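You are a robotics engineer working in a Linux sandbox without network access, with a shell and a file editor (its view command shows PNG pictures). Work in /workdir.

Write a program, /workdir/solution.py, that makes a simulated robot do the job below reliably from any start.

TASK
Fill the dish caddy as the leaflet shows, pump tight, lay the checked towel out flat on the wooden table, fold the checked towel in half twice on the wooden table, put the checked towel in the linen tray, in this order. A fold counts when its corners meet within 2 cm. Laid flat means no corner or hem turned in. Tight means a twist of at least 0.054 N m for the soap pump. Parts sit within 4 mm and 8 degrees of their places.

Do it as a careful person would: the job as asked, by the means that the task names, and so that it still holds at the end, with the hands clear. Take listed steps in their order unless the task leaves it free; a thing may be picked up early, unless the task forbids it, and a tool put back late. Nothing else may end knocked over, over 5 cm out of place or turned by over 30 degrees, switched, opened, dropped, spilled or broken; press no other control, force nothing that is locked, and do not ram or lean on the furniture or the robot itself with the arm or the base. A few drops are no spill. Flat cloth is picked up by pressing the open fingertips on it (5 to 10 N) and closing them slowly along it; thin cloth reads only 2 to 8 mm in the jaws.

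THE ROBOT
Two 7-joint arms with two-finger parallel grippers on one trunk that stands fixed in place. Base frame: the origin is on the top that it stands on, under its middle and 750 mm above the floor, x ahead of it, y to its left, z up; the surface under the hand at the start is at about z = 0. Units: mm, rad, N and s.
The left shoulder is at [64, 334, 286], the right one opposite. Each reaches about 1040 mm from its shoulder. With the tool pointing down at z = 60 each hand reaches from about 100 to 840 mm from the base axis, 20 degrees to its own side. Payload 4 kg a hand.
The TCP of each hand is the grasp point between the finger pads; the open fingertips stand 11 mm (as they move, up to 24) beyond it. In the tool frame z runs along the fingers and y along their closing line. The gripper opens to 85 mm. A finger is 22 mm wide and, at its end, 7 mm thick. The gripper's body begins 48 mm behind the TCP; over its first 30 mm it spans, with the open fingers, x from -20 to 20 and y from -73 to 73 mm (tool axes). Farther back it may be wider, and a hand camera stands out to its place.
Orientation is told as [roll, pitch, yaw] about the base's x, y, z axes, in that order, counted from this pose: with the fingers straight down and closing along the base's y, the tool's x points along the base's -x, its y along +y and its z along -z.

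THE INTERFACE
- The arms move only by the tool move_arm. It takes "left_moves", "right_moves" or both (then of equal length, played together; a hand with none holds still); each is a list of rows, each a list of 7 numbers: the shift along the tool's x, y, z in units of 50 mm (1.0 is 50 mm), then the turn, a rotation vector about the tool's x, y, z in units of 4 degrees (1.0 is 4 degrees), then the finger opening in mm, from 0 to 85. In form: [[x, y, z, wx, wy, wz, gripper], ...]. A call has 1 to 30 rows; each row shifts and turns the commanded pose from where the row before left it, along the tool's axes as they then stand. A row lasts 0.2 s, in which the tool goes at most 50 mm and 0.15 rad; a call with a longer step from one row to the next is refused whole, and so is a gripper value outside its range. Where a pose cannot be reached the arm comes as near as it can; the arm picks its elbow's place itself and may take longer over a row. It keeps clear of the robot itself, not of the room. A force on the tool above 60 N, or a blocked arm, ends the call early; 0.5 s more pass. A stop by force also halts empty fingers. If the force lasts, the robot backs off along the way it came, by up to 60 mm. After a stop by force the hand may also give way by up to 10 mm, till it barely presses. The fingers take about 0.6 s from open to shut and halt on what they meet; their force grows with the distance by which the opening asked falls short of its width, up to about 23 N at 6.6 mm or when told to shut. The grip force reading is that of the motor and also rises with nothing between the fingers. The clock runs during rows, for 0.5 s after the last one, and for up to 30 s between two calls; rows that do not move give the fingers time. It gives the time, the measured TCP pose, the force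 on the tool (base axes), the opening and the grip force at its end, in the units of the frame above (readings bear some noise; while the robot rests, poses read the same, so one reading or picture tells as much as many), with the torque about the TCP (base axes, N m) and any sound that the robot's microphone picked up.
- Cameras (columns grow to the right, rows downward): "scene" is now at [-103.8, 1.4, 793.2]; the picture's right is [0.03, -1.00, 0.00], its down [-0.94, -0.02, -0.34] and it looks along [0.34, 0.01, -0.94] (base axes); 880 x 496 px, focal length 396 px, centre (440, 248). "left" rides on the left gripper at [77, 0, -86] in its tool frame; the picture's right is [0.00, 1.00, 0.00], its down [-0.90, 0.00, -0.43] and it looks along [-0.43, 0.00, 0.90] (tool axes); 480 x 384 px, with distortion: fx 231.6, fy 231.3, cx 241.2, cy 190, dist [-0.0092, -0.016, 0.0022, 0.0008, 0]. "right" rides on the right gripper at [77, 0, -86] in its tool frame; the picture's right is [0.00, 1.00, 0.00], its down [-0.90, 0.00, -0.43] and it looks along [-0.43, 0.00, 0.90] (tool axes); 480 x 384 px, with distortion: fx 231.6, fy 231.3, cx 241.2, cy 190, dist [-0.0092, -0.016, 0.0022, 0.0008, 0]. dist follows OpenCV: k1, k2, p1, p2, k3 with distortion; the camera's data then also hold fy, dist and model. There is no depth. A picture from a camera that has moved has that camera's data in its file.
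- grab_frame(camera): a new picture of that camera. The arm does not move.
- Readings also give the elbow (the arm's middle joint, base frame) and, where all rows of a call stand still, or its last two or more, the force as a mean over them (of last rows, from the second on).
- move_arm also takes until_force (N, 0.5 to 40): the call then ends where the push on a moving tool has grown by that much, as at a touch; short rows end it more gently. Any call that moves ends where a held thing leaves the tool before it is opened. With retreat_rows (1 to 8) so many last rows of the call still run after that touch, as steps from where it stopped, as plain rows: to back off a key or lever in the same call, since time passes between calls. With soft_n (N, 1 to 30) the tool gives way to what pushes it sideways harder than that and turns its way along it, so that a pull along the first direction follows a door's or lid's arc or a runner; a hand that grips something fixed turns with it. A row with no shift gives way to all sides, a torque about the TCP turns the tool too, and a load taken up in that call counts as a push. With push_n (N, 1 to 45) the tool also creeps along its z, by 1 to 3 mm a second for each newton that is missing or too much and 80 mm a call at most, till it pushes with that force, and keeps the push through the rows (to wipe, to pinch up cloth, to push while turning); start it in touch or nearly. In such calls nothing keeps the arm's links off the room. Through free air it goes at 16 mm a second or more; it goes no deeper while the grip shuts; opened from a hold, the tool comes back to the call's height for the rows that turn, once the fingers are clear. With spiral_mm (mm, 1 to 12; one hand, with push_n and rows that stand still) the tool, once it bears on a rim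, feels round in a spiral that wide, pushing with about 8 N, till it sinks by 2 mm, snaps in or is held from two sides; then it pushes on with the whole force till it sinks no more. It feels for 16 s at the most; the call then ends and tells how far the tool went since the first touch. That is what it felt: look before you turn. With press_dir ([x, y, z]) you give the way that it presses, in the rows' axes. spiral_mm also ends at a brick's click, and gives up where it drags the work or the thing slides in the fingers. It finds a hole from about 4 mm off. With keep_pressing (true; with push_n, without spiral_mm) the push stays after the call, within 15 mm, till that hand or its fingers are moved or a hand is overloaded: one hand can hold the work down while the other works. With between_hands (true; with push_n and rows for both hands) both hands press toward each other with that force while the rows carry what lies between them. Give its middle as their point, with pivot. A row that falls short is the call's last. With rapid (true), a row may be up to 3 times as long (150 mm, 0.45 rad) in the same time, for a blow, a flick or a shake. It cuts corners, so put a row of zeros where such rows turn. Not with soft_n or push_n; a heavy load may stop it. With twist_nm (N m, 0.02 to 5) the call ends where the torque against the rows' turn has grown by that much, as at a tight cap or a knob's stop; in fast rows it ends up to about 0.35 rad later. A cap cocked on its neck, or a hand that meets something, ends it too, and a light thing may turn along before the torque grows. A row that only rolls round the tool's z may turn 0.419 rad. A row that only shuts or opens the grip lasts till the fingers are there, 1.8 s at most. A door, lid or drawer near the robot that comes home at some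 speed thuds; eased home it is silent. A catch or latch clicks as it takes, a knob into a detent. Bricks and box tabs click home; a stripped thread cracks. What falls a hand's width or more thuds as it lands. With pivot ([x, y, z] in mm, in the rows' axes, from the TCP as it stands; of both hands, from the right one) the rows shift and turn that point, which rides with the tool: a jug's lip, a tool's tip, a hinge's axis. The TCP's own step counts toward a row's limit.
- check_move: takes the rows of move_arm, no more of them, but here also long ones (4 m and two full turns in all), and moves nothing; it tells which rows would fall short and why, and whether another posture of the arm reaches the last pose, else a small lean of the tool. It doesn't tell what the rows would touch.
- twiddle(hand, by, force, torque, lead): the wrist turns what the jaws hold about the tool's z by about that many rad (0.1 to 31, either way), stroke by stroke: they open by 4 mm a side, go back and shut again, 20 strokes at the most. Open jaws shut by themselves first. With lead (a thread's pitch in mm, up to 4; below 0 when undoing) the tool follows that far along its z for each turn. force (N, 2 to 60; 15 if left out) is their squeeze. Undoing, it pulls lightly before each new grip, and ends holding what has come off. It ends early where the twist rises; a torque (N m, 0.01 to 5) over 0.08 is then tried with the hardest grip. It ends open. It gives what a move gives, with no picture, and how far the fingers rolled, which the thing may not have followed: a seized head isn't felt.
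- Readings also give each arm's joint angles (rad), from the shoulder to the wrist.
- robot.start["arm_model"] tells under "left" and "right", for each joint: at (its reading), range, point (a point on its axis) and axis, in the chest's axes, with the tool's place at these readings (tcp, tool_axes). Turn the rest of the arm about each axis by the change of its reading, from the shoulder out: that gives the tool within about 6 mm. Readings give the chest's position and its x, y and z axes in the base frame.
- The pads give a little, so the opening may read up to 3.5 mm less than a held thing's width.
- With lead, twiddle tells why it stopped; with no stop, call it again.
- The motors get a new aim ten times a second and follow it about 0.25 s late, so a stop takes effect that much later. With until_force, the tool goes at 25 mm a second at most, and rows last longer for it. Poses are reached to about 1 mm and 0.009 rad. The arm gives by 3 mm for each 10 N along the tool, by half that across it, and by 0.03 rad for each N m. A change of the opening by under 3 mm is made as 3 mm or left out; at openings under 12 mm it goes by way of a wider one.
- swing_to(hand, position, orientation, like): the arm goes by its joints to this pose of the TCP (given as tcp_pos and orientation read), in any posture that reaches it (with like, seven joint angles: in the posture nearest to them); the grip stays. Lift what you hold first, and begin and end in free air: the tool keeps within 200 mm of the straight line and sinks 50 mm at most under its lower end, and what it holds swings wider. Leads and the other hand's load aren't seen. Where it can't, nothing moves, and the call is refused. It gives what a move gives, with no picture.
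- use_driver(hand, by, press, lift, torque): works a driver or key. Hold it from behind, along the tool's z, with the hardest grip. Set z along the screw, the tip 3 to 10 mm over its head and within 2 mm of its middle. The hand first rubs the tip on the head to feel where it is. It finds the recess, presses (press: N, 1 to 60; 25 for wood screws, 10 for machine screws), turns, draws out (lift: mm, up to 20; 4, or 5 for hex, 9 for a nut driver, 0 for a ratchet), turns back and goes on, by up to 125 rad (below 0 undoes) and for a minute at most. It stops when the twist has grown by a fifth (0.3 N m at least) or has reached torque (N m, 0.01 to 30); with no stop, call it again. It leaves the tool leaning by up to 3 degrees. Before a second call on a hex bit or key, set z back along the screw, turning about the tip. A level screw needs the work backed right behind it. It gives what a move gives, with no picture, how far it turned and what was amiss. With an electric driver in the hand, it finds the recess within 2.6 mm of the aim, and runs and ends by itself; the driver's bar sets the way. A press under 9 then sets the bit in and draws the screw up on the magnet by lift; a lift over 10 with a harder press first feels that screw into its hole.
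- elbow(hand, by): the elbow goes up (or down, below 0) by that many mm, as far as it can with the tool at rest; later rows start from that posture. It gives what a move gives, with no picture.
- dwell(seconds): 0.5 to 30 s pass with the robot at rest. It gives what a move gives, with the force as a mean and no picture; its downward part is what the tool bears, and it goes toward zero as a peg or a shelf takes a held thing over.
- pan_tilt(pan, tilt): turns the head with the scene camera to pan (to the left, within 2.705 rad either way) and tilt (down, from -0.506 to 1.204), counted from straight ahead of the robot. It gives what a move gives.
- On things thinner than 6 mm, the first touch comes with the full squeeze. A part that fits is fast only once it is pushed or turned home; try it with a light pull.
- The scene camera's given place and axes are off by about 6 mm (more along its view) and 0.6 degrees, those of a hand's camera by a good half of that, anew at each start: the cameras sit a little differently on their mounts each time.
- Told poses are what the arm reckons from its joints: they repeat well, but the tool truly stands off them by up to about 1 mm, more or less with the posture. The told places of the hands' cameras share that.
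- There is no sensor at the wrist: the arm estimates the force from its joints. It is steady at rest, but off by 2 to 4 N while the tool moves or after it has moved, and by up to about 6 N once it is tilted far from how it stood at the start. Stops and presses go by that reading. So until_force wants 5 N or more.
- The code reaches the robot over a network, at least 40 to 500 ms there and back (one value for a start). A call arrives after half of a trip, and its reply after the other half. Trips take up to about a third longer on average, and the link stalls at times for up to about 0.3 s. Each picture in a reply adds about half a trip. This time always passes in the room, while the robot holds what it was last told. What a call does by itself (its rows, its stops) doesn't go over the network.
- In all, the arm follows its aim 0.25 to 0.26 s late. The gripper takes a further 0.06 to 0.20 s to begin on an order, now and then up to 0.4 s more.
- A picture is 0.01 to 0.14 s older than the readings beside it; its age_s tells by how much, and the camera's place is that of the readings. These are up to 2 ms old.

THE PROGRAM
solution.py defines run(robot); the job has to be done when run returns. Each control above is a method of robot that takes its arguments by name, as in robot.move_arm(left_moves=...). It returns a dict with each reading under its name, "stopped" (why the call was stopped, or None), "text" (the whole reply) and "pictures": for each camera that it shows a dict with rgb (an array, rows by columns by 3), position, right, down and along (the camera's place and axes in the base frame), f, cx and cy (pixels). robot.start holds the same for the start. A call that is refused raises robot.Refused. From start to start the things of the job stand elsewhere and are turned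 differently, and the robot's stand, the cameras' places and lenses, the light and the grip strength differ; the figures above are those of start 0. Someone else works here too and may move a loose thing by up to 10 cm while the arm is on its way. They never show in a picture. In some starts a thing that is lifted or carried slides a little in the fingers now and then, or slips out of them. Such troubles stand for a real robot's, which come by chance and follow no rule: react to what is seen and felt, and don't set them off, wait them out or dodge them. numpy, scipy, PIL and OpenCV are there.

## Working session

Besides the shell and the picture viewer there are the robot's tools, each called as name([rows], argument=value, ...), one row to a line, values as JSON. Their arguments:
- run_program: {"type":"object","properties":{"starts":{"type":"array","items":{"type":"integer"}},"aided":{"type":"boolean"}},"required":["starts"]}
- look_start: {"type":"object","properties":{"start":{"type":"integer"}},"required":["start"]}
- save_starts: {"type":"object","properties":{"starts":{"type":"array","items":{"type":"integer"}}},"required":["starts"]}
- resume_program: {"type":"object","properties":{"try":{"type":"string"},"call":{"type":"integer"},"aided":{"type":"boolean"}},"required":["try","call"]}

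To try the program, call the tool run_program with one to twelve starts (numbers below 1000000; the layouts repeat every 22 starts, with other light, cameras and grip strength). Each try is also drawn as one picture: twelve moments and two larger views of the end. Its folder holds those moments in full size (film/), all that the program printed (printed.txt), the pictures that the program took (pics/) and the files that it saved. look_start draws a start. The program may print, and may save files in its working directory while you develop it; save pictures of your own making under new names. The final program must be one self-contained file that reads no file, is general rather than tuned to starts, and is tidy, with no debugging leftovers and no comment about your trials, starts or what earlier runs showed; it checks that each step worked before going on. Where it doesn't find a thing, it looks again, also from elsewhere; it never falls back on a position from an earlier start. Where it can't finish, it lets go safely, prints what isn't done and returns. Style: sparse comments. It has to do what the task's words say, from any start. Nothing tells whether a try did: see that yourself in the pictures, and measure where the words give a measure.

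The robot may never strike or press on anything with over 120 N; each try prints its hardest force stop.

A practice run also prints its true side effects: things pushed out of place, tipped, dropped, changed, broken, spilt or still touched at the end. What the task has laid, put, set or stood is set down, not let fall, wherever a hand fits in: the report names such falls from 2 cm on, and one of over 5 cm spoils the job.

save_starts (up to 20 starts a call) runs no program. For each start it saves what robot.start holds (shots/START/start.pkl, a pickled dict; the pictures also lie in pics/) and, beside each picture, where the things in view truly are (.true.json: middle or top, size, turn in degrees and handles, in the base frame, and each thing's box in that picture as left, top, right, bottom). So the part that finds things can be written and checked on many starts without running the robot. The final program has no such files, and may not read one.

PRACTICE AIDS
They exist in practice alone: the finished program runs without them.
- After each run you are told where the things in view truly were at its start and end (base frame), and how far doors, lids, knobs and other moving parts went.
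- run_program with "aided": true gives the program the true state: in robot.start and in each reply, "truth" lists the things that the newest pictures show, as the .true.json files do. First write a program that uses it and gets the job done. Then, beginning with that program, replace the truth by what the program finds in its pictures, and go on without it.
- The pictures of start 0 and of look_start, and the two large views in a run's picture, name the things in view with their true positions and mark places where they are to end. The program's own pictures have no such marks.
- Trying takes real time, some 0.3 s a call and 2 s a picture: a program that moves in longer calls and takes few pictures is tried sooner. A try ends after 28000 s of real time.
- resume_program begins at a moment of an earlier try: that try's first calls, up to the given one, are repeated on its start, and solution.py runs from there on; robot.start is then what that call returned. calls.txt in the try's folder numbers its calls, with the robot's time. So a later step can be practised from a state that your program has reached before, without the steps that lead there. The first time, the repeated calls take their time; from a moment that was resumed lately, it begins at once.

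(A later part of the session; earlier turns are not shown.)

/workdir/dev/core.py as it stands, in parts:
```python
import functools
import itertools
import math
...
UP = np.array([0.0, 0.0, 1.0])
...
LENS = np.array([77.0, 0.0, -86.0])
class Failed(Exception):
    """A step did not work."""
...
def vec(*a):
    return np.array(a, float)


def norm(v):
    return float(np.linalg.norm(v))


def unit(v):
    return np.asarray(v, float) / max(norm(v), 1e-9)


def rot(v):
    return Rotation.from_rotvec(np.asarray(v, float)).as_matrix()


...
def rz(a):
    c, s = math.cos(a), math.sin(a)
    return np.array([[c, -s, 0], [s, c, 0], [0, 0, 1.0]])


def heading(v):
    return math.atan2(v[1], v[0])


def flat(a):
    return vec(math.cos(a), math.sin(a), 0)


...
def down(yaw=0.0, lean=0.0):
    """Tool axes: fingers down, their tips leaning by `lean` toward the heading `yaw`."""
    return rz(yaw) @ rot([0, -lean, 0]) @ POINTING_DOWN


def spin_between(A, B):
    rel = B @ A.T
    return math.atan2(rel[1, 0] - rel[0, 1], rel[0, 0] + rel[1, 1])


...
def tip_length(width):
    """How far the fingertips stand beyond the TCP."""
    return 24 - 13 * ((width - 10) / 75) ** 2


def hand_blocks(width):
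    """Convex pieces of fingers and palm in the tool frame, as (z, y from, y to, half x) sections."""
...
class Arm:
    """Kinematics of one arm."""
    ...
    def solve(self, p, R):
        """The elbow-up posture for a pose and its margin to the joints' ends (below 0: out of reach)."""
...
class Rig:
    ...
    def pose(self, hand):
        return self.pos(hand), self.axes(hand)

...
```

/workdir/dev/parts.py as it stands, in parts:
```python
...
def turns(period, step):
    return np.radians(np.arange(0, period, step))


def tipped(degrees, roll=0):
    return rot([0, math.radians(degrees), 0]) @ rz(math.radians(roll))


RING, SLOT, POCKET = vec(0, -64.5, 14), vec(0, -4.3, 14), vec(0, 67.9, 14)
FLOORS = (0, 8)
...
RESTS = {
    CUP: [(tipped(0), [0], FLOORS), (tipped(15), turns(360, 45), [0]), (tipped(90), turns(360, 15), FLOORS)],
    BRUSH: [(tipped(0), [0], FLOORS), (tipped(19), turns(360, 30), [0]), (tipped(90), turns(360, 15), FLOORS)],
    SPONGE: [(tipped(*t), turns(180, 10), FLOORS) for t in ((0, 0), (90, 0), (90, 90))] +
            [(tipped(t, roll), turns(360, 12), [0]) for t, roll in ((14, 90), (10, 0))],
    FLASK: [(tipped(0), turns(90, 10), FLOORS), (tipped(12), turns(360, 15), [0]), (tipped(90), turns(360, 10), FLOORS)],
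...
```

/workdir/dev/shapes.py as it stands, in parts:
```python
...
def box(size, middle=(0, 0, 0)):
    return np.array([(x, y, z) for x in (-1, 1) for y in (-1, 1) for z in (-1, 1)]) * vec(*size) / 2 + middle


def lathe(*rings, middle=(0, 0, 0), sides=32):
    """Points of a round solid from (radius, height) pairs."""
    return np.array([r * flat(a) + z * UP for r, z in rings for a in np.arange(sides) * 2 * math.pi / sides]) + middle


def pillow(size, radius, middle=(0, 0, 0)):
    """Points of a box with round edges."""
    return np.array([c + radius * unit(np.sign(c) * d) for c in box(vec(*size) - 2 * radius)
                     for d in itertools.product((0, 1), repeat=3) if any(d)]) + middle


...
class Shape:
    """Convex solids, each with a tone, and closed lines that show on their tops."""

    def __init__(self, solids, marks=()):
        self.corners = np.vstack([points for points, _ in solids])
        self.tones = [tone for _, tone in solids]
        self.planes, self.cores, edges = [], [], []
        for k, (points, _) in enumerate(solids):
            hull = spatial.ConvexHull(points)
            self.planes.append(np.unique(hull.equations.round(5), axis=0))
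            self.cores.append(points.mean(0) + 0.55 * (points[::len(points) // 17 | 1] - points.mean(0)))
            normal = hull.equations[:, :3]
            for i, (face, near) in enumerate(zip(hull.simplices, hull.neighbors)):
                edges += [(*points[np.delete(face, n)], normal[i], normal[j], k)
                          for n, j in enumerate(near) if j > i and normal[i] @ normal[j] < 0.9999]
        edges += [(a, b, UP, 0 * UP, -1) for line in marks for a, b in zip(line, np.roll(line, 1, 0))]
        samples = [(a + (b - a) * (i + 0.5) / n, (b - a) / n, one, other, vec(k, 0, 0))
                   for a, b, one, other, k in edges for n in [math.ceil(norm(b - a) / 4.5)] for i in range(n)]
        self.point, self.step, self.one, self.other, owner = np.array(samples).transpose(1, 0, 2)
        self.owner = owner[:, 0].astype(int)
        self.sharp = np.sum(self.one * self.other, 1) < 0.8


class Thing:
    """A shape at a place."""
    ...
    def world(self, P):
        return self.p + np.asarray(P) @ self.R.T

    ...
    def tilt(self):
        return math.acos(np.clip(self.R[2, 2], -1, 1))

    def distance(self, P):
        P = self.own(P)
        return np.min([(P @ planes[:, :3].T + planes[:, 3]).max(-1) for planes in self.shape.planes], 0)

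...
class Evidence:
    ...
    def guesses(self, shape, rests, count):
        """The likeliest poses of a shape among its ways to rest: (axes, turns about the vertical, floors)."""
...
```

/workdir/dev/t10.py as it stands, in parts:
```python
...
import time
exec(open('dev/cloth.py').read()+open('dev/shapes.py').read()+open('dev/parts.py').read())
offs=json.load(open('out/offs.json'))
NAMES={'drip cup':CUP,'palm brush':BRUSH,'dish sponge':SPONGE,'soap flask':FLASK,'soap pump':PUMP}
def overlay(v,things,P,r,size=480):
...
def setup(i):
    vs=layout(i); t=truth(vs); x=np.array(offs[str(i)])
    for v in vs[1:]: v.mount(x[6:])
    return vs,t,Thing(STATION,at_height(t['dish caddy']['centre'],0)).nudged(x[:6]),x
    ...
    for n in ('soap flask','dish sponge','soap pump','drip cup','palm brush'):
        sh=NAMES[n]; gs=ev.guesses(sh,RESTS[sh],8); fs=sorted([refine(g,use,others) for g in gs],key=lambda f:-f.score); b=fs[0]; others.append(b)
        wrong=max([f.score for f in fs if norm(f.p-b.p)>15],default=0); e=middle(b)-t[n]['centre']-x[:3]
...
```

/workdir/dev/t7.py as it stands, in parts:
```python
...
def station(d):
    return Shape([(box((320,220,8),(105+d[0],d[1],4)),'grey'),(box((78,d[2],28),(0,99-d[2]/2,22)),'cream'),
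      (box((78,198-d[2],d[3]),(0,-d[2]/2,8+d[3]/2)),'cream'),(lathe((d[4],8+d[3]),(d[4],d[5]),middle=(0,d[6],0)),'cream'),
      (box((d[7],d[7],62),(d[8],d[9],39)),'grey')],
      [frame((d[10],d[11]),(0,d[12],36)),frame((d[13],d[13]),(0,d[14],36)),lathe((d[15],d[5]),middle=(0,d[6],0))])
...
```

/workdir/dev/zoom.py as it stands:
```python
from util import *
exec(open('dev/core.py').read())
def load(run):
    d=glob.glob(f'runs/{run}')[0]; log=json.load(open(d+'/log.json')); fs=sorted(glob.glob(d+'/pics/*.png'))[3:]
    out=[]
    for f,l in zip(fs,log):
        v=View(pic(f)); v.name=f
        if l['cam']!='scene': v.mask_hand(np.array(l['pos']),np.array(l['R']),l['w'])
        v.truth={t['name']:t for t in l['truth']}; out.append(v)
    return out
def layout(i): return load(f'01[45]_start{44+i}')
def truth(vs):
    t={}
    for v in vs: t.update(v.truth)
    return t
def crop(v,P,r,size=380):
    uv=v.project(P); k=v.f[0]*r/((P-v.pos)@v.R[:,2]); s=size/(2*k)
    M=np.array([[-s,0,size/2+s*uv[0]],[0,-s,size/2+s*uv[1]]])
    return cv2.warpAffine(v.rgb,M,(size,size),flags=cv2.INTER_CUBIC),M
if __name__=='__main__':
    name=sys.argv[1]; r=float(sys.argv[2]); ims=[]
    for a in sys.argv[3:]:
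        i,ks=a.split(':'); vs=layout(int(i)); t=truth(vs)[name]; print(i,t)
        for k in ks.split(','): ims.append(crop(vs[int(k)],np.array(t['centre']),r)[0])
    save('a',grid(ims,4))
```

```bash
cd /workdir; python3 - <<'E'
s=open('dev/parts.py').read()
s=s[:s.index('CUP = ')]+'''# What stands round the board: the leaflet behind the caddy, the wall and the table.
SURROUNDINGS = Shape([(np.vstack([box((250, 520, 0), (-190, -90, 0)), box((60, 520, 0), (-240, -90, 280))]), None),
                      (box((900, 20, 900), (100, -365, 450)), None), (box((1200, 1200, 20), (100, 0, -10)), None)],
                     spacing=500)


class Part:
    """A part: its shape, the ways it can rest, its seat in the caddy and the ways to hold it.

    `sides` are (heading of the hand, width there), `holds` (height between the pads, tips beyond it),
    and `alike` turns the part into a pose that is the same as before.
    """

    def __init__(self, name, shape, rests, seat, sides, holds, alike):
        self.name, self.shape, self.rests, self.seat, self.alike = name, shape, rests, seat, alike
        self.grasps = [Grasp(height * UP + (beyond - tip_length(width)) * R[:, 2], R, width, (width, lean, rank))
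                       for yaw, width in sides for lean in range(-70, 71, 10)
                       for R in [down(yaw, math.radians(lean))] for rank, (height, beyond) in enumerate(holds)]


Grasp = collections.namedtuple("Grasp", "p R width kind")
ROUND = [rz(a) for a in turns(360, 15)]
SQUARE = [rz(a) for a in turns(360, 90)]
CUP = Part(
    "drip cup", Shape([(lathe((27.2, -15), (27.7, 15.4)), "grey")], [lathe((25.3, 15.4))]),
    [(tipped(0), [0], FLOORS), (tipped(15), turns(360, 45), [0]), (tipped(90), turns(360, 15), FLOORS)],
    RING + 15 * UP, [(a, 55) for a in turns(360, 15)], [(8, 5.5), (12, 2)], ROUND)
BRUSH = Part(
    "palm brush", Shape([(lathe((21.2, -33), (21.2, -10.5)), "wood"), (lathe((22, -10.5), (22, 0)), "wood"),
                         (lathe((9.5, 0), (15.6, 14), (16, 27), (10, 33)), "wood")]),
    [(tipped(0), [0], FLOORS), (tipped(19), turns(360, 30), [0]), (tipped(90), turns(360, 15), FLOORS)],
    RING + 35.5 * UP, [(a, 32) for a in turns(360, 15)], [(21, 11), (21, 6)], ROUND)
SPONGE = Part(
    "sponge", Shape([(pillow((63.6, 27.6, 51.4), 3.5), "pink")]),
    [(tipped(*t), turns(180, 10), FLOORS) for t in ((0, 0), (90, 0), (90, 90))] +
    [(tipped(*t), turns(360, 12), [0]) for t in ((14, 90), (10, 0))],
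    SLOT + 26 * UP, list(zip(turns(360, 90), (28, 64, 28, 64))), [(12, 11), (14, 4)], SQUARE[::2])
FLASK = Part(
    "flask", Shape([(pillow((45.8, 45.8, 80), 4, (0, 0, -8.5)), "orange"), (lathe((11, 31.5), (11, 48.2)), "orange")],
                   [lathe((7, 48.2))]),
    [(tipped(0), turns(90, 10), FLOORS), (tipped(12), turns(360, 15), [0]), (tipped(90), turns(360, 10), FLOORS)],
    POCKET + 48.5 * UP, [(a, 46) for a in turns(360, 90)], [(12, 14), (16, 8)], SQUARE)
PUMP = Part(
    "pump", Shape([(lathe((14.7, -8.8), (14.7, 8.8), sides=20), "black"),
                   (lathe((4.2, 8.8), (4.2, 25.3), sides=12), "black"),
                   (lathe((8.6, 25.3), (8.6, 34.7), sides=16), "black"), (box((24, 6.5, 6.5), (20, 0, 31)), "black"),
                   (lathe((2.7, -68.5), (2.7, -8.8), sides=12), "white")]),
    [(tipped(t, roll), turns(360, 8), FLOORS) for t in (80, 92, 113) for roll in (-70, 70)] +
    [(tipped(90, 180), turns(360, 8), FLOORS)],
    POCKET + 103 * UP, [(a, 30) for a in turns(360, 10)], [(0, 7), (0, 4)], ROUND)
PARTS = CUP, BRUSH, SPONGE, FLASK, PUMP


@functools.lru_cache(maxsize=None)
def hand_cloud(width):
    """Points on the fingers, palm, camera and wrist."""
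    fine = [Shape([(block, None)], spacing=5 if i < 2 else 9).point for i, block in enumerate(hand_blocks(width))]
    camera = Shape([(box((62, 50, 50), (69, 0, -98)), None)], spacing=9).point
    wrist = lathe(*((44 if z > -170 else 52, z) for z in range(-95, -360, -22)), sides=16)
    return np.vstack([*fine, camera, wrist])


def room(points, things, enough=20.0):
    """The least distance from these points to these things."""
    least = enough
    for thing in things:
        low, high = thing.shape.corners.min(0) - enough, thing.shape.corners.max(0) + enough
        own = thing.own(points)
        near = np.all((own > low) & (own < high), 1)
        if near.any():
            least = min(least, float(thing.distance(points[near]).min()))
    return least


def hand_room(p, R, widths, things):
    """The room round a hand that comes along its fingers to this pose, and opens or shuts there."""
    stages = [(0, w) for w in widths] + [(back, max(widths)) for back in (20, 45)]
    return room(np.vstack([p + (hand_cloud(w) - back * UP) @ R.T for back, w in stages]), things)


def eye(target, yaw, distance, slant=0.0):
    """The tool's pose that shows the target in the clear part of its picture, `slant` off the vertical."""
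    R = down(yaw, slant - 0.18)
    return target - distance * (flat(yaw) * math.sin(slant) - UP * math.cos(slant)) - R @ LENS, R


def cramped(gap):
    return 3 * math.exp(-gap / 2.5)


def plan_moves(arm, part, thing, seat, others):
    """Ways to take a part and seat it, best first, as (part's pose, grasp, opening, seated pose)."""
    options, ends = [], {}
    flips = [thing] + [Thing(thing.shape, thing.p, thing.R @ tipped(180))] * (part is SPONGE)
    for start, grasp in itertools.product(flips, part.grasps):
        p, R = start.world(grasp.p), start.R @ grasp.R
        width, lean, rank = grasp.kind
        if R[2, 2] > -0.4 or abs(R[2, 1]) > 0.4 or R[2, 2] + grasp.R[2, 2] > -1.88 * math.cos(start.tilt() / 2):
            continue
        if room(p + hand_cloud(width + 5) @ R.T, [start]) < 1:
            continue
        gap, opening = max((hand_room(p, R, (width, w), others) + w / 8, w) for w in (width + 8, width + 18))
        gap -= opening / 8
        if gap < 1:
            continue
        cost = cramped(gap) + 4 * (1 + R[2, 2]) ** 2 + (1 + R[2, 2]) + 4 * R[2, 1] ** 2 + 0.3 * rank + (opening < width + 18) * 0.3
        for turn in part.alike:
            end = Thing(part.shape, seat.p, seat.R @ turn)
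            q, S = end.world(grasp.p), end.R @ grasp.R
            key = grasp.kind, round(heading(S[:, 1]) * 5)
            if key not in ends:
                ends[key] = hand_room(q, S, (width, width + 10), others)
            if ends[key] > 1:
                options.append((cost + cramped(ends[key]) / 2 + 4 * (1 + S[2, 2]) ** 2 + (1 + S[2, 2]) +
                                0.08 * abs(spin_between(R, S)), start, grasp, opening, end))

    @functools.lru_cache(maxsize=None)
    def reaches(pose):
        p, R = np.array(pose[:3]), np.reshape(pose[3:], (3, 3))
        return min(arm.solve(p + offset, R)[1] for offset in (0, 70 * UP, -70 * R[:, 2])) > 0.12

    for cost, start, grasp, opening, end in sorted(options, key=lambda o: o[0]):
        if all(reaches((*t.world(grasp.p).round(), *(t.R @ grasp.R).round(3).flat)) for t in (start, end)):
            yield start, grasp, opening, end
'''
open('dev/parts.py','w').write(s)
s=open('dev/shapes.py').read()
s=s.replace("def __init__(self, solids, marks=()):","def __init__(self, solids, marks=(), spacing=4.5):").replace("norm(b - a) / 4.5","norm(b - a) / spacing")
open('dev/shapes.py','w').write(s)
s=open('dev/core.py').read().replace("import functools\n","import collections\nimport functools\n",1); open('dev/core.py','w').write(s)
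s=open('dev/t10.py').read().replace("sh=NAMES[n]; gs=ev.guesses(sh,RESTS[sh],8)","sh=NAMES[n].shape; gs=ev.guesses(sh,NAMES[n].rests,8)"); open('dev/t10.py','w').write(s)
E
cat > dev/t13.py <<'E'
from t10 import *
res={**pickle.load(open('out/resa.pkl','rb')),**pickle.load(open('out/resb.pkl','rb'))}
start=pickle.load(open('shots/0/start.pkl','rb')); arm=Arm(start['arm_model']['right'],np.array(start['chest position']))
for i in eval(sys.argv[1]):
    vs,t,st,x=setup(i); th={p:Thing(p.shape,*res[i,n]) for n,p in NAMES.items()}; line=str(i); t0=time.time()
    for part in PARTS:
        others=[st,Thing(SURROUNDINGS,st.p,st.R)]+[v for k,v in th.items() if k is not part]; seat=Thing(part.shape,st.world(part.seat),st.R)
        pl=next(plan_moves(arm,part,th[part],seat,others),None)
        if pl is None: line+=' | NONE'
        else:
            s,g,o,e=pl; R=s.R@g.R; S=e.R@g.R
            line+=f' | {g.kind} {o-g.width} t{math.degrees(math.acos(-R[2,2])):.0f} r{hand_room(s.world(g.p),R,(g.width,o),others):.0f}/{hand_room(e.world(g.p),S,(g.width,g.width+10),others):.0f}'
        th[part]=seat
    print(line,round(time.time()-t0),flush=True)
E
export OMP_NUM_THREADS=1 OPENBLAS_NUM_THREADS=1; python3 dev/t13.py 'range(0,11)' > out/1.txt & python3 dev/t13.py 'range(11,22)' > out/2.txt; wait; cat out/1.txt out/2.txt
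```

```text
0 | (55, 0, 1) 18 t2 r20/11 | (32, 0, 0) 18 t0 r20/15 | (64, 0, 0) 18 t13 r20/5 | (46, 10, 0) 18 t10 r20/20 | NONE 3
1 | (55, 0, 1) 18 t2 r20/11 | (32, 0, 0) 18 t1 r20/15 | (28, 0, 0) 18 t1 r20/5 | (46, 10, 0) 18 t3 r20/20 | (30, -50, 1) 18 t40 r4/4 3
2 | (55, 0, 0) 18 t17 r14/4 | (32, -10, 0) 18 t6 r20/13 | (28, 0, 0) 18 t1 r20/5 | (46, 10, 0) 18 t10 r20/20 | (30, 50, 1) 18 t40 r5/4 3
3 | (55, 0, 1) 18 t14 r20/11 | (32, 0, 0) 18 t0 r20/15 | (64, 0, 0) 18 t1 r20/5 | (46, -10, 0) 18 t10 r20/20 | NONE 2
4 | (55, 0, 1) 18 t2 r20/11 | (32, 10, 0) 18 t11 r20/13 | (28, 0, 0) 18 t2 r17/5 | (46, 10, 0) 18 t10 r20/20 | NONE 3
5 | (55, 0, 1) 18 t2 r20/11 | (32, 10, 0) 18 t7 r20/13 | (28, 0, 0) 18 t2 r20/5 | (46, 10, 0) 18 t10 r20/20 | (30, -50, 1) 18 t34 r3/4 3
6 | (55, 0, 1) 18 t1 r20/11 | (32, 0, 0) 18 t1 r20/15 | (28, 0, 0) 18 t1 r20/5 | (46, -50, 1) 18 t38 r7/20 | (30, -50, 1) 18 t42 r3/4 3
7 | (55, 0, 1) 18 t2 r19/11 | (32, 0, 0) 18 t1 r20/15 | (64, 0, 0) 18 t1 r20/5 | (46, 10, 0) 18 t10 r20/20 | (30, 60, 1) 18 t54 r5/4 3
8 | (55, 0, 1) 18 t2 r13/11 | (32, 0, 0) 18 t0 r20/15 | (28, 0, 0) 18 t1 r20/5 | (46, 10, 0) 18 t9 r20/20 | NONE 3
9 | (55, 10, 1) 18 t6 r16/9 | (32, 0, 0) 18 t0 r20/15 | NONE | (46, -10, 0) 18 t10 r20/20 | (30, -50, 1) 18 t41 r4/4 3
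10 | (55, 0, 1) 18 t14 r20/11 | (32, 10, 0) 18 t6 r20/13 | (28, 0, 0) 18 t2 r20/5 | (46, 10, 0) 18 t9 r20/20 | NONE 3
11 | (55, 0, 1) 18 t1 r20/11 | (32, 0, 0) 18 t0 r20/15 | (28, 0, 0) 18 t0 r20/5 | (46, -10, 0) 18 t10 r20/20 | NONE 3
12 | (55, 0, 1) 18 t1 r20/11 | (32, 0, 0) 18 t1 r20/15 | (64, 0, 0) 18 t11 r20/5 | (46, 10, 0) 18 t9 r20/20 | (30, 50, 1) 18 t41 r5/4 3
13 | (55, 0, 1) 18 t1 r20/11 | (32, 40, 0) 18 t50 r7/11 | (64, 40, 1) 18 t48 r4/6 | (46, 10, 0) 18 t10 r20/20 | NONE 2
14 | (55, 0, 1) 18 t0 r20/11 | (32, -10, 0) 18 t10 r20/13 | (28, 0, 0) 18 t1 r20/5 | (46, 10, 0) 18 t10 r20/20 | NONE 2
15 | (55, 0, 1) 18 t1 r20/11 | (32, 0, 0) 18 t0 r20/15 | (28, 0, 0) 18 t1 r20/5 | (46, 10, 0) 18 t10 r20/20 | (30, -50, 0) 8 t42 r2/-3 3
16 | (55, 0, 1) 18 t1 r20/11 | (32, 10, 0) 18 t6 r20/13 | (64, 0, 0) 18 t1 r20/5 | (46, 10, 0) 18 t10 r20/20 | NONE 3
17 | (55, 0, 1) 18 t12 r20/11 | (32, 0, 0) 18 t1 r20/15 | (64, 0, 0) 18 t1 r20/5 | (46, 10, 0) 18 t9 r20/20 | (30, -50, 1) 18 t40 r5/4 3
18 | (55, 0, 1) 18 t1 r20/11 | (32, 10, 0) 18 t6 r20/13 | (28, 0, 0) 18 t1 r14/5 | (46, 10, 0) 18 t10 r20/20 | NONE 3
19 | (55, 0, 1) 18 t1 r20/11 | (32, 0, 0) 18 t1 r20/15 | (28, 0, 0) 18 t13 r20/5 | (46, -50, 1) 18 t39 r9/20 | (30, -50, 1) 18 t40 r4/4 3
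20 | (55, 0, 1) 18 t0 r20/11 | (32, 0, 0) 18 t0 r20/15 | (28, 0, 0) 18 t2 r20/5 | (46, 10, 0) 18 t10 r9/20 | NONE 2
21 | (55, 0, 1) 18 t1 r20/11 | (32, 0, 0) 18 t1 r20/15 | NONE | (46, 10, 0) 18 t10 r20/20 | (30, 60, 1) 18 t31 r5/4 3
```

```bash
cd /workdir; cat > dev/t14.py <<'E'
from t10 import *
res={**pickle.load(open('out/resa.pkl','rb')),**pickle.load(open('out/resb.pkl','rb'))}
start=pickle.load(open('shots/0/start.pkl','rb')); arm=Arm(start['arm_model']['right'],np.array(start['chest position']))
for i,n in [(i,'soap pump') for i in (0,3,4,8,10,11,13,14,16,18,20)]+[(9,'dish sponge'),(21,'dish sponge')]:
    vs,t,st,x=setup(i); th={p:Thing(p.shape,*res[i,n]) for n,p in NAMES.items()}; part=NAMES[n]; s=th[part]
    others=[st,Thing(SURROUNDINGS,st.p,st.R)]+[Thing(k.shape,st.world(k.seat),st.R) if PARTS.index(k)<PARTS.index(part) else v for k,v in th.items() if k is not part]
    line=f'{i} {s.p.round()} ax{s.R[:,2].round(1)}'
    best={}
    for s in [s]+[Thing(s.shape,s.p,s.R@tipped(180))]*(part is SPONGE):
     for g in part.grasps:
        p,R=s.world(g.p),s.R@g.R
        if R[2,2]>-.4 or abs(R[2,1])>.4 or abs(g.kind[1])<40: continue
        a=room(p+hand_cloud(g.width+5)@R.T,[s]); b=hand_room(p,R,(g.width,g.width+8),others); c=arm.solve(p,R)[1]
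        k=(g.kind[1],s.R[2,2]>0)
        if min(a,b)>best.get(k,(-99,))[0]: best[k]=(min(a,b),a,b,c)
    print(line,*[f'{k[0]}:{v[1]:.0f}/{v[2]:.0f}/{v[3]:.1f}' for k,v in sorted(best.items()) if k[0] in (-70,-50,50,70)])
E
python3 dev/t14.py; python3 -c "
import pickle;print(pickle.load(open('shots/0/start.pkl','rb'))['arm_model']['right']['range'])"
```

```text
0 [ 431. -471.   22.] ax[-0.5  0.8 -0. ] -70:3/-0/0.5 -50:3/-3/0.2 50:3/-3/0.2 70:3/-0/0.5
3 [ 349. -468.   24.] ax[-0.6 -0.8 -0. ] -70:3/-1/0.3 -50:3/-11/0.5 50:3/-1/0.6 70:3/-1/0.3
4 [ 429. -493.   22.] ax[-0.8 -0.7  0. ] -70:3/-7/0.8 -50:3/-9/0.7 50:3/-9/0.7 70:3/-7/0.8
8 [ 360. -495.   23.] ax[-0.8  0.6 -0. ] -70:3/-4/0.1 -50:3/-3/-0.2 50:3/-3/-0.2 70:3/-3/0.0
10 [ 325. -548.   23.] ax[-0.1 -1.  -0. ] -70:3/-1/0.8 -50:3/-3/0.7 50:3/-3/0.6 70:3/-1/0.8
11 [ 360. -388.   16.] ax[-1. -0.  0.] -70:3/4/-0.2 -50:3/-1/-1.0 50:3/-1/-1.0 70:3/4/-0.2
13 [ 335. -514.   22.] ax[ 0.2  1.  -0. ] -70:3/-4/0.1 -50:3/-5/-0.0 50:3/-5/-0.0 70:3/-4/0.1
14 [ 333. -460.   24.] ax[-0.8 -0.7 -0. ] -70:3/0/0.4 -50:3/-14/0.4 50:3/-13/0.4 70:3/2/0.3
16 [ 539. -497.   16.] ax[ 0.9 -0.5 -0.1] -70:3/4/0.6 -50:3/3/-0.3 50:3/3/-0.3 70:3/4/0.1
18 [ 350. -450.   23.] ax[ 0.6 -0.8 -0. ] -70:3/4/0.6 -50:3/-4/0.6 50:3/-4/0.5 70:3/4/0.5
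20 [ 387. -433.   14.] ax[-0.8  0.6  0. ] -70:3/3/0.1 -50:3/1/-0.2 50:3/1/-0.2 70:3/3/0.1
9 [ 375. -707.   15.] ax[-0.2  1.  -0.1] -70:3/5/0.4 -70:3/8/0.9 -50:3/1/0.2 -50:3/-10/0.4 50:3/3/0.2 50:3/-10/0.3 70:3/5/0.4 70:3/8/0.3
21 [ 383. -712.   13.] ax[-0.1  1.  -0. ] -70:3/-3/0.5 -70:3/5/0.8 -50:3/-16/0.3 -50:3/-10/0.3 50:3/1/0.3 50:3/-10/0.3 70:3/3/0.5 70:3/5/0.4
[[-3.05433, 3.05433], [-2.19911, 2.19911], [-3.05433, 3.05433], [0.03491, 2.53073], [-3.05433, 3.05433], [-2.04204, 2.04204], [-3.05433, 3.05433]]
```

```bash
cd /workdir; python3 - <<'E'
s=open('dev/parts.py').read()
a=s.index('class Part:'); b=s.index('ROUND = ')
s=s[:a]+'''Grasp = collections.namedtuple("Grasp", "p R width rank")


def grasps(sides, holds, leans=range(-70, 71, 10)):
    """Tool poses in a part's frame, from (heading, width there) and (height between the pads, tips beyond it)."""
    return [Grasp(height * UP + (beyond - tip_length(width)) * R[:, 2], R, width, rank)
            for yaw, width in sides for lean in leans for R in [down(yaw, math.radians(lean))]
            for rank, (height, beyond) in enumerate(holds)]


def all_round(width, step=15):
    return [(a, width) for a in turns(360, step)]


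# rests: (axes, turns about the vertical, heights of the floor); alike: turns that leave a seated part the same;
# shoves: more grasps, only good for moving the part to where there is room.
Part = collections.namedtuple("Part", "name shape rests seat alike grasps shoves")
'''+s[b:]
a=s.index('ROUND = '); b=s.index('PARTS = ')
s=s[:a]+'''ROUND = [rz(a) for a in turns(360, 15)]
SQUARE = [rz(a) for a in turns(360, 90)]
LYING = (-105, -90, 90, 105)
CUP = Part(
    "drip cup", Shape([(lathe((27.2, -15), (27.7, 15.4)), "grey")], [lathe((25.3, 15.4))]),
    [(tipped(0), [0], FLOORS), (tipped(15), turns(360, 45), [0]), (tipped(90), turns(360, 15), FLOORS)],
    RING + 15 * UP, ROUND, grasps(all_round(55), [(8, 5), (12, 2)]), grasps(all_round(55), [(0, 8)], LYING))
BRUSH = Part(
    "palm brush", Shape([(lathe((21.2, -33), (21.2, -10.5)), "wood"), (lathe((22, -10.5), (22, 0)), "wood"),
                         (lathe((9.5, 0), (15.6, 14), (16, 27), (10, 33)), "wood")]),
    [(tipped(0), [0], FLOORS), (tipped(19), turns(360, 30), [0]), (tipped(90), turns(360, 15), FLOORS)],
    RING + 35.5 * UP, ROUND, grasps(all_round(32), [(21, 11), (21, 6)]), grasps(all_round(44), [(-8, 8)], LYING))
SPONGE = Part(
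    "sponge", Shape([(pillow((63.6, 27.6, 51.4), 3.5), "pink")]),
    [(tipped(*t), turns(180, 10), FLOORS) for t in ((0, 0), (90, 0), (90, 90))] +
    [(tipped(*t), turns(360, 12), [0]) for t in ((14, 90), (10, 0))],
    SLOT + 26 * UP, SQUARE[::2], grasps(list(zip(turns(360, 90), (28, 64, 28, 64))), [(12, 11), (14, 4)]),
    grasps(list(zip(turns(360, 90), (28, 64, 28, 64))), [(0, 7), (14, 7)], LYING))
FLASK = Part(
    "flask", Shape([(pillow((45.8, 45.8, 80), 4, (0, 0, -8.5)), "orange"), (lathe((11, 31.5), (11, 48.2)), "orange")],
                   [lathe((7, 48.2))]),
    [(tipped(0), turns(90, 10), FLOORS), (tipped(12), turns(360, 15), [0]), (tipped(90), turns(360, 10), FLOORS)],
    POCKET + 48.5 * UP, SQUARE, grasps(all_round(46, 90), [(12, 14), (16, 8)]),
    grasps(all_round(46, 90), [(-8, 10), (12, 10), (-28, 10)], LYING) + grasps(all_round(22, 30), [(41, 6)], [0]))
PUMP = Part(
    "pump", Shape([(lathe((14.7, -8.8), (14.7, 8.8), sides=20), "black"),
                   (lathe((4.2, 8.8), (4.2, 25.3), sides=12), "black"),
                   (lathe((8.6, 25.3), (8.6, 34.7), sides=16), "black"), (box((24, 6.5, 6.5), (20, 0, 31)), "black"),
                   (lathe((2.7, -68.5), (2.7, -8.8), sides=12), "white")]),
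    [(tipped(t, roll), turns(360, 8), FLOORS) for t in (80, 92, 113) for roll in (-70, 70)] +
    [(tipped(90, 180), turns(360, 8), FLOORS)],
    POCKET + 103 * UP, ROUND, grasps(all_round(30, 10), [(0, 7), (0, 4)], (-60, -50, -40, 0, 40, 50, 60)),
    grasps(all_round(30, 10), [(0, 6), (-8, 6), (8, 6)], (-115, -90, -70, 70, 90, 115)) +
    grasps(all_round(5, 10), [(-23, 6), (-33, 6), (-45, 6), (-58, 6)], (-115, -90, 90, 115)))
'''+s[b:]
s=s[:s.index('def cramped')]+'''def strain(R, gap):
    """What a tool pose costs: by its slant and its lack of room."""
    slant = 1 + R[2, 2]
    return slant + 4 * slant ** 2 + 4 * R[2, 1] ** 2 + 3 * math.exp(-gap / 2.5)


def plan(arm, choices, starts, ends, others):
    """The best way to bring a part from where it is to one of the ends: (start, grasp, opening, end), or None."""
    options = []
    for start, grasp in itertools.product(starts, choices):
        p, R = start.world(grasp.p), start.R @ grasp.R
        if R[2, 2] > -0.45 or abs(R[2, 1]) > 0.3 or room(p + hand_cloud(grasp.width + 5) @ R.T, [start]) < 1:
            continue
        for opening, cost in ((grasp.width + 18, 0), (grasp.width + 9, 0.4)):
            gap = hand_room(p, R, (grasp.width, opening), others)
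            if gap > 1.5:
                cost += strain(R, gap) + 0.3 * grasp.rank + (grasp.width < 10)
                options += [(cost + strain(S, 20) + 0.08 * abs(spin_between(R, S)), start, grasp, opening, end)
                            for end in ends for S in [end.R @ grasp.R] if S[2, 2] < -0.45]
                break

    @functools.lru_cache(maxsize=None)
    def reaches(*pose):
        p, R = vec(*pose[:3]), np.reshape(pose[3:], (3, 3))
        return all(arm.solve(p + offset, R)[1] > 0.12 for offset in (0, 70 * UP, -70 * R[:, 2]))

    best = math.inf, None
    for cost, start, grasp, opening, end in sorted(options, key=lambda o: o[0]):
        if cost > best[0] - 0.3:
            break
        poses = [(thing.world(grasp.p), thing.R @ grasp.R) for thing in (start, end)]
        if all(reaches(*p.round(), *R.round(3).flat) for p, R in poses):
            gap = hand_room(*poses[1], (grasp.width, grasp.width + 10), others)
            cost += 1.5 * math.exp(-gap / 2.5)
            if gap > 1.5 and cost < best[0]:
                best = cost, (start, grasp, opening, end)
    return best[1]


def plan_part(arm, part, thing, seat, station, others):
    """A plan into the seat or, failing that, to a free spot on the board from which there is one."""
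    def both_ways(t):
        return [t, Thing(t.shape, t.p, t.R @ tipped(180))] if part is SPONGE else [t]

    seats = [Thing(part.shape, seat.p, seat.R @ turn) for turn in part.alike]
    direct = plan(arm, part.grasps, both_ways(thing), seats, others)
    if direct:
        return direct, True
    axis = thing.R[:, 2]
    level = rot(unit(np.cross(UP, axis)) * ((thing.tilt() > 0.8) * math.pi / 2 - thing.tilt())) @ thing.R
    spots = [station.world((x, y, 8)) for x in (200, 160, 120) for y in (-45, -15, 15)]
    for spot, yaw in itertools.product(sorted(spots, key=lambda s: -room(s[None] + 20 * UP, others[2:], 110))[:3],
                                       (0.7, 1.2, -1.4, 2.4, -2.4)):
        R = rz(yaw - heading(axis)) @ level
        end = Thing(part.shape, spot - UP * (part.shape.corners @ R[2]).min(), R)
        if room(end.world(part.shape.point), others[2:]) > 10 and plan(arm, part.grasps, both_ways(end), seats, others):
            shove = plan(arm, part.grasps + part.shoves, [thing], [end], others)
            if shove:
                return shove, False
    raise Failed(f"there is no room to take the {part.name}")
'''
open('dev/parts.py','w').write(s)
E
cat > dev/t13.py <<'E'
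from t10 import *
res={**pickle.load(open('out/resa.pkl','rb')),**pickle.load(open('out/resb.pkl','rb'))}
start=pickle.load(open('shots/0/start.pkl','rb')); arm=Arm(start['arm_model']['right'],np.array(start['chest position']))
for i in eval(sys.argv[1]):
    vs,t,st,x=setup(i); th={p.name:Thing(p.shape,*res[i,n]) for n,p in NAMES.items()}; line=str(i); t0=time.time()
    for part in PARTS:
        others=[st,Thing(SURROUNDINGS,st.p,st.R)]+[v for k,v in th.items() if k is not part.name]; seat=Thing(part.shape,st.world(part.seat),st.R)
        try:
            (s,g,o,e),direct=plan_part(arm,part,th[part.name],seat,st,others); R=s.R@g.R; S=e.R@g.R
            line+=f' | {"" if direct else "SHOVE"} {g.width},{g.rank} {o-g.width} t{math.degrees(math.acos(-R[2,2])):.0f}/{math.degrees(math.acos(-S[2,2])):.0f} r{hand_room(s.world(g.p),R,(g.width,o),others):.0f}/{hand_room(e.world(g.p),S,(g.width,g.width+10),others):.0f}'
        except Failed: line+=' | NONE'
        th[part.name]=seat
    print(line,round(time.time()-t0),flush=True)
E
export OMP_NUM_THREADS=1 OPENBLAS_NUM_THREADS=1; python3 dev/t13.py 'range(0,11)' > out/1.txt & python3 dev/t13.py 'range(11,22)' > out/2.txt; wait; cat out/1.txt out/2.txt
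```

```text
0 |  55,0 18 t2/0 r18/4 |  32,0 18 t0/0 r20/15 |  64,0 18 t13/0 r20/5 |  46,0 18 t10/10 r20/20 | SHOVE 5,0 18 t10/10 r6/6 4
1 |  55,0 18 t2/0 r16/4 |  32,0 18 t1/0 r20/15 |  28,0 18 t1/0 r20/5 |  46,0 18 t3/10 r20/20 |  30,1 18 t40/50 r4/4 3
2 |  55,0 18 t17/0 r14/4 |  32,0 18 t6/10 r20/13 |  28,0 18 t1/0 r20/5 |  46,0 18 t10/10 r20/20 |  30,1 18 t40/50 r5/4 3
3 |  55,0 18 t14/0 r15/4 |  32,0 18 t0/0 r20/15 |  64,0 18 t1/0 r20/5 |  46,0 18 t10/10 r20/20 | SHOVE 5,0 18 t24/25 r5/5 4
4 |  55,0 18 t2/0 r16/4 |  32,0 18 t11/10 r20/13 |  28,0 18 t2/0 r17/5 |  46,0 18 t10/10 r20/20 | SHOVE 5,0 18 t0/0 r8/9 3
5 |  55,0 18 t2/0 r17/4 |  32,0 18 t7/10 r20/13 |  28,0 18 t2/0 r20/5 |  46,0 18 t10/10 r20/20 |  30,1 18 t34/50 r3/4 3
6 |  55,0 18 t1/0 r18/4 |  32,0 18 t1/0 r20/15 |  28,0 18 t1/0 r20/5 |  46,1 18 t38/50 r7/20 |  30,1 18 t42/50 r3/4 3
7 |  55,0 18 t2/0 r14/4 |  32,0 18 t1/0 r20/15 |  64,0 18 t1/0 r20/5 |  46,0 18 t10/10 r20/20 |  30,1 18 t54/60 r5/4 3
8 |  55,0 18 t2/0 r13/4 |  32,0 18 t0/0 r20/15 |  28,0 18 t1/0 r20/5 |  46,0 18 t9/10 r20/20 | SHOVE 5,3 18 t25/25 r5/4 4
9 |  55,0 18 t14/0 r11/4 |  32,0 18 t0/0 r20/15 | SHOVE 64,0 18 t3/2 r7/6 |  46,0 18 t10/10 r20/20 |  30,1 18 t41/50 r4/4 3
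10 |  55,0 18 t14/0 r15/4 |  32,0 18 t6/10 r20/13 |  28,0 18 t2/0 r20/5 |  46,0 18 t9/10 r20/20 | SHOVE 5,0 18 t8/8 r5/7 3
11 |  55,0 18 t1/0 r16/4 |  32,0 18 t0/0 r20/15 |  28,0 18 t0/0 r20/5 |  46,0 18 t10/10 r20/20 | SHOVE 30,2 18 t12/12 r5/4 5
12 |  55,0 18 t1/0 r19/4 |  32,0 18 t1/0 r20/15 |  28,0 18 t11/0 r18/5 |  46,0 18 t9/10 r20/20 |  30,1 18 t41/50 r5/4 3
13 |  55,0 18 t1/0 r16/4 |  32,0 18 t50/40 r7/11 |  64,1 18 t48/40 r4/6 |  46,0 18 t10/10 r20/20 | SHOVE 30,0 9 t12/12 r4/4 3
14 |  55,0 18 t0/0 r19/4 |  32,0 18 t10/10 r20/13 |  28,0 18 t1/0 r20/5 |  46,0 18 t10/10 r20/20 | SHOVE 30,2 18 t1/1 r5/8 3
15 |  55,0 18 t1/0 r19/4 |  32,0 18 t0/0 r20/15 |  28,0 18 t1/0 r20/5 |  46,0 18 t10/10 r20/20 |  30,0 9 t42/50 r2/4 3
16 |  55,0 18 t1/0 r16/4 |  32,0 18 t6/10 r20/13 |  64,0 18 t1/0 r20/5 |  46,0 18 t20/20 r19/20 | SHOVE 30,0 18 t11/10 r5/5 4
17 |  55,0 18 t12/0 r17/4 |  32,0 18 t1/0 r20/15 |  64,0 18 t1/0 r20/5 |  46,0 18 t9/10 r20/20 |  30,1 18 t40/50 r5/4 3
18 |  55,0 18 t1/0 r19/4 |  32,0 18 t6/10 r20/13 |  28,0 18 t1/0 r14/5 |  46,0 18 t10/10 r20/20 | SHOVE 30,0 18 t0/0 r9/9 4
19 |  55,0 18 t1/0 r17/4 |  32,0 18 t1/0 r20/15 |  28,0 18 t13/0 r20/5 |  46,1 18 t39/50 r9/20 |  30,1 18 t40/50 r4/4 3
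20 |  55,0 18 t0/0 r16/4 |  32,0 18 t0/0 r20/15 |  28,0 18 t2/0 r20/5 |  46,0 18 t10/10 r9/20 | SHOVE 30,0 18 t12/12 r2/4 3
21 |  55,0 18 t1/0 r18/4 |  32,0 18 t1/0 r20/15 | SHOVE 64,0 18 t4/3 r4/6 |  46,0 18 t10/10 r20/20 |  30,1 18 t31/60 r5/4 3
```

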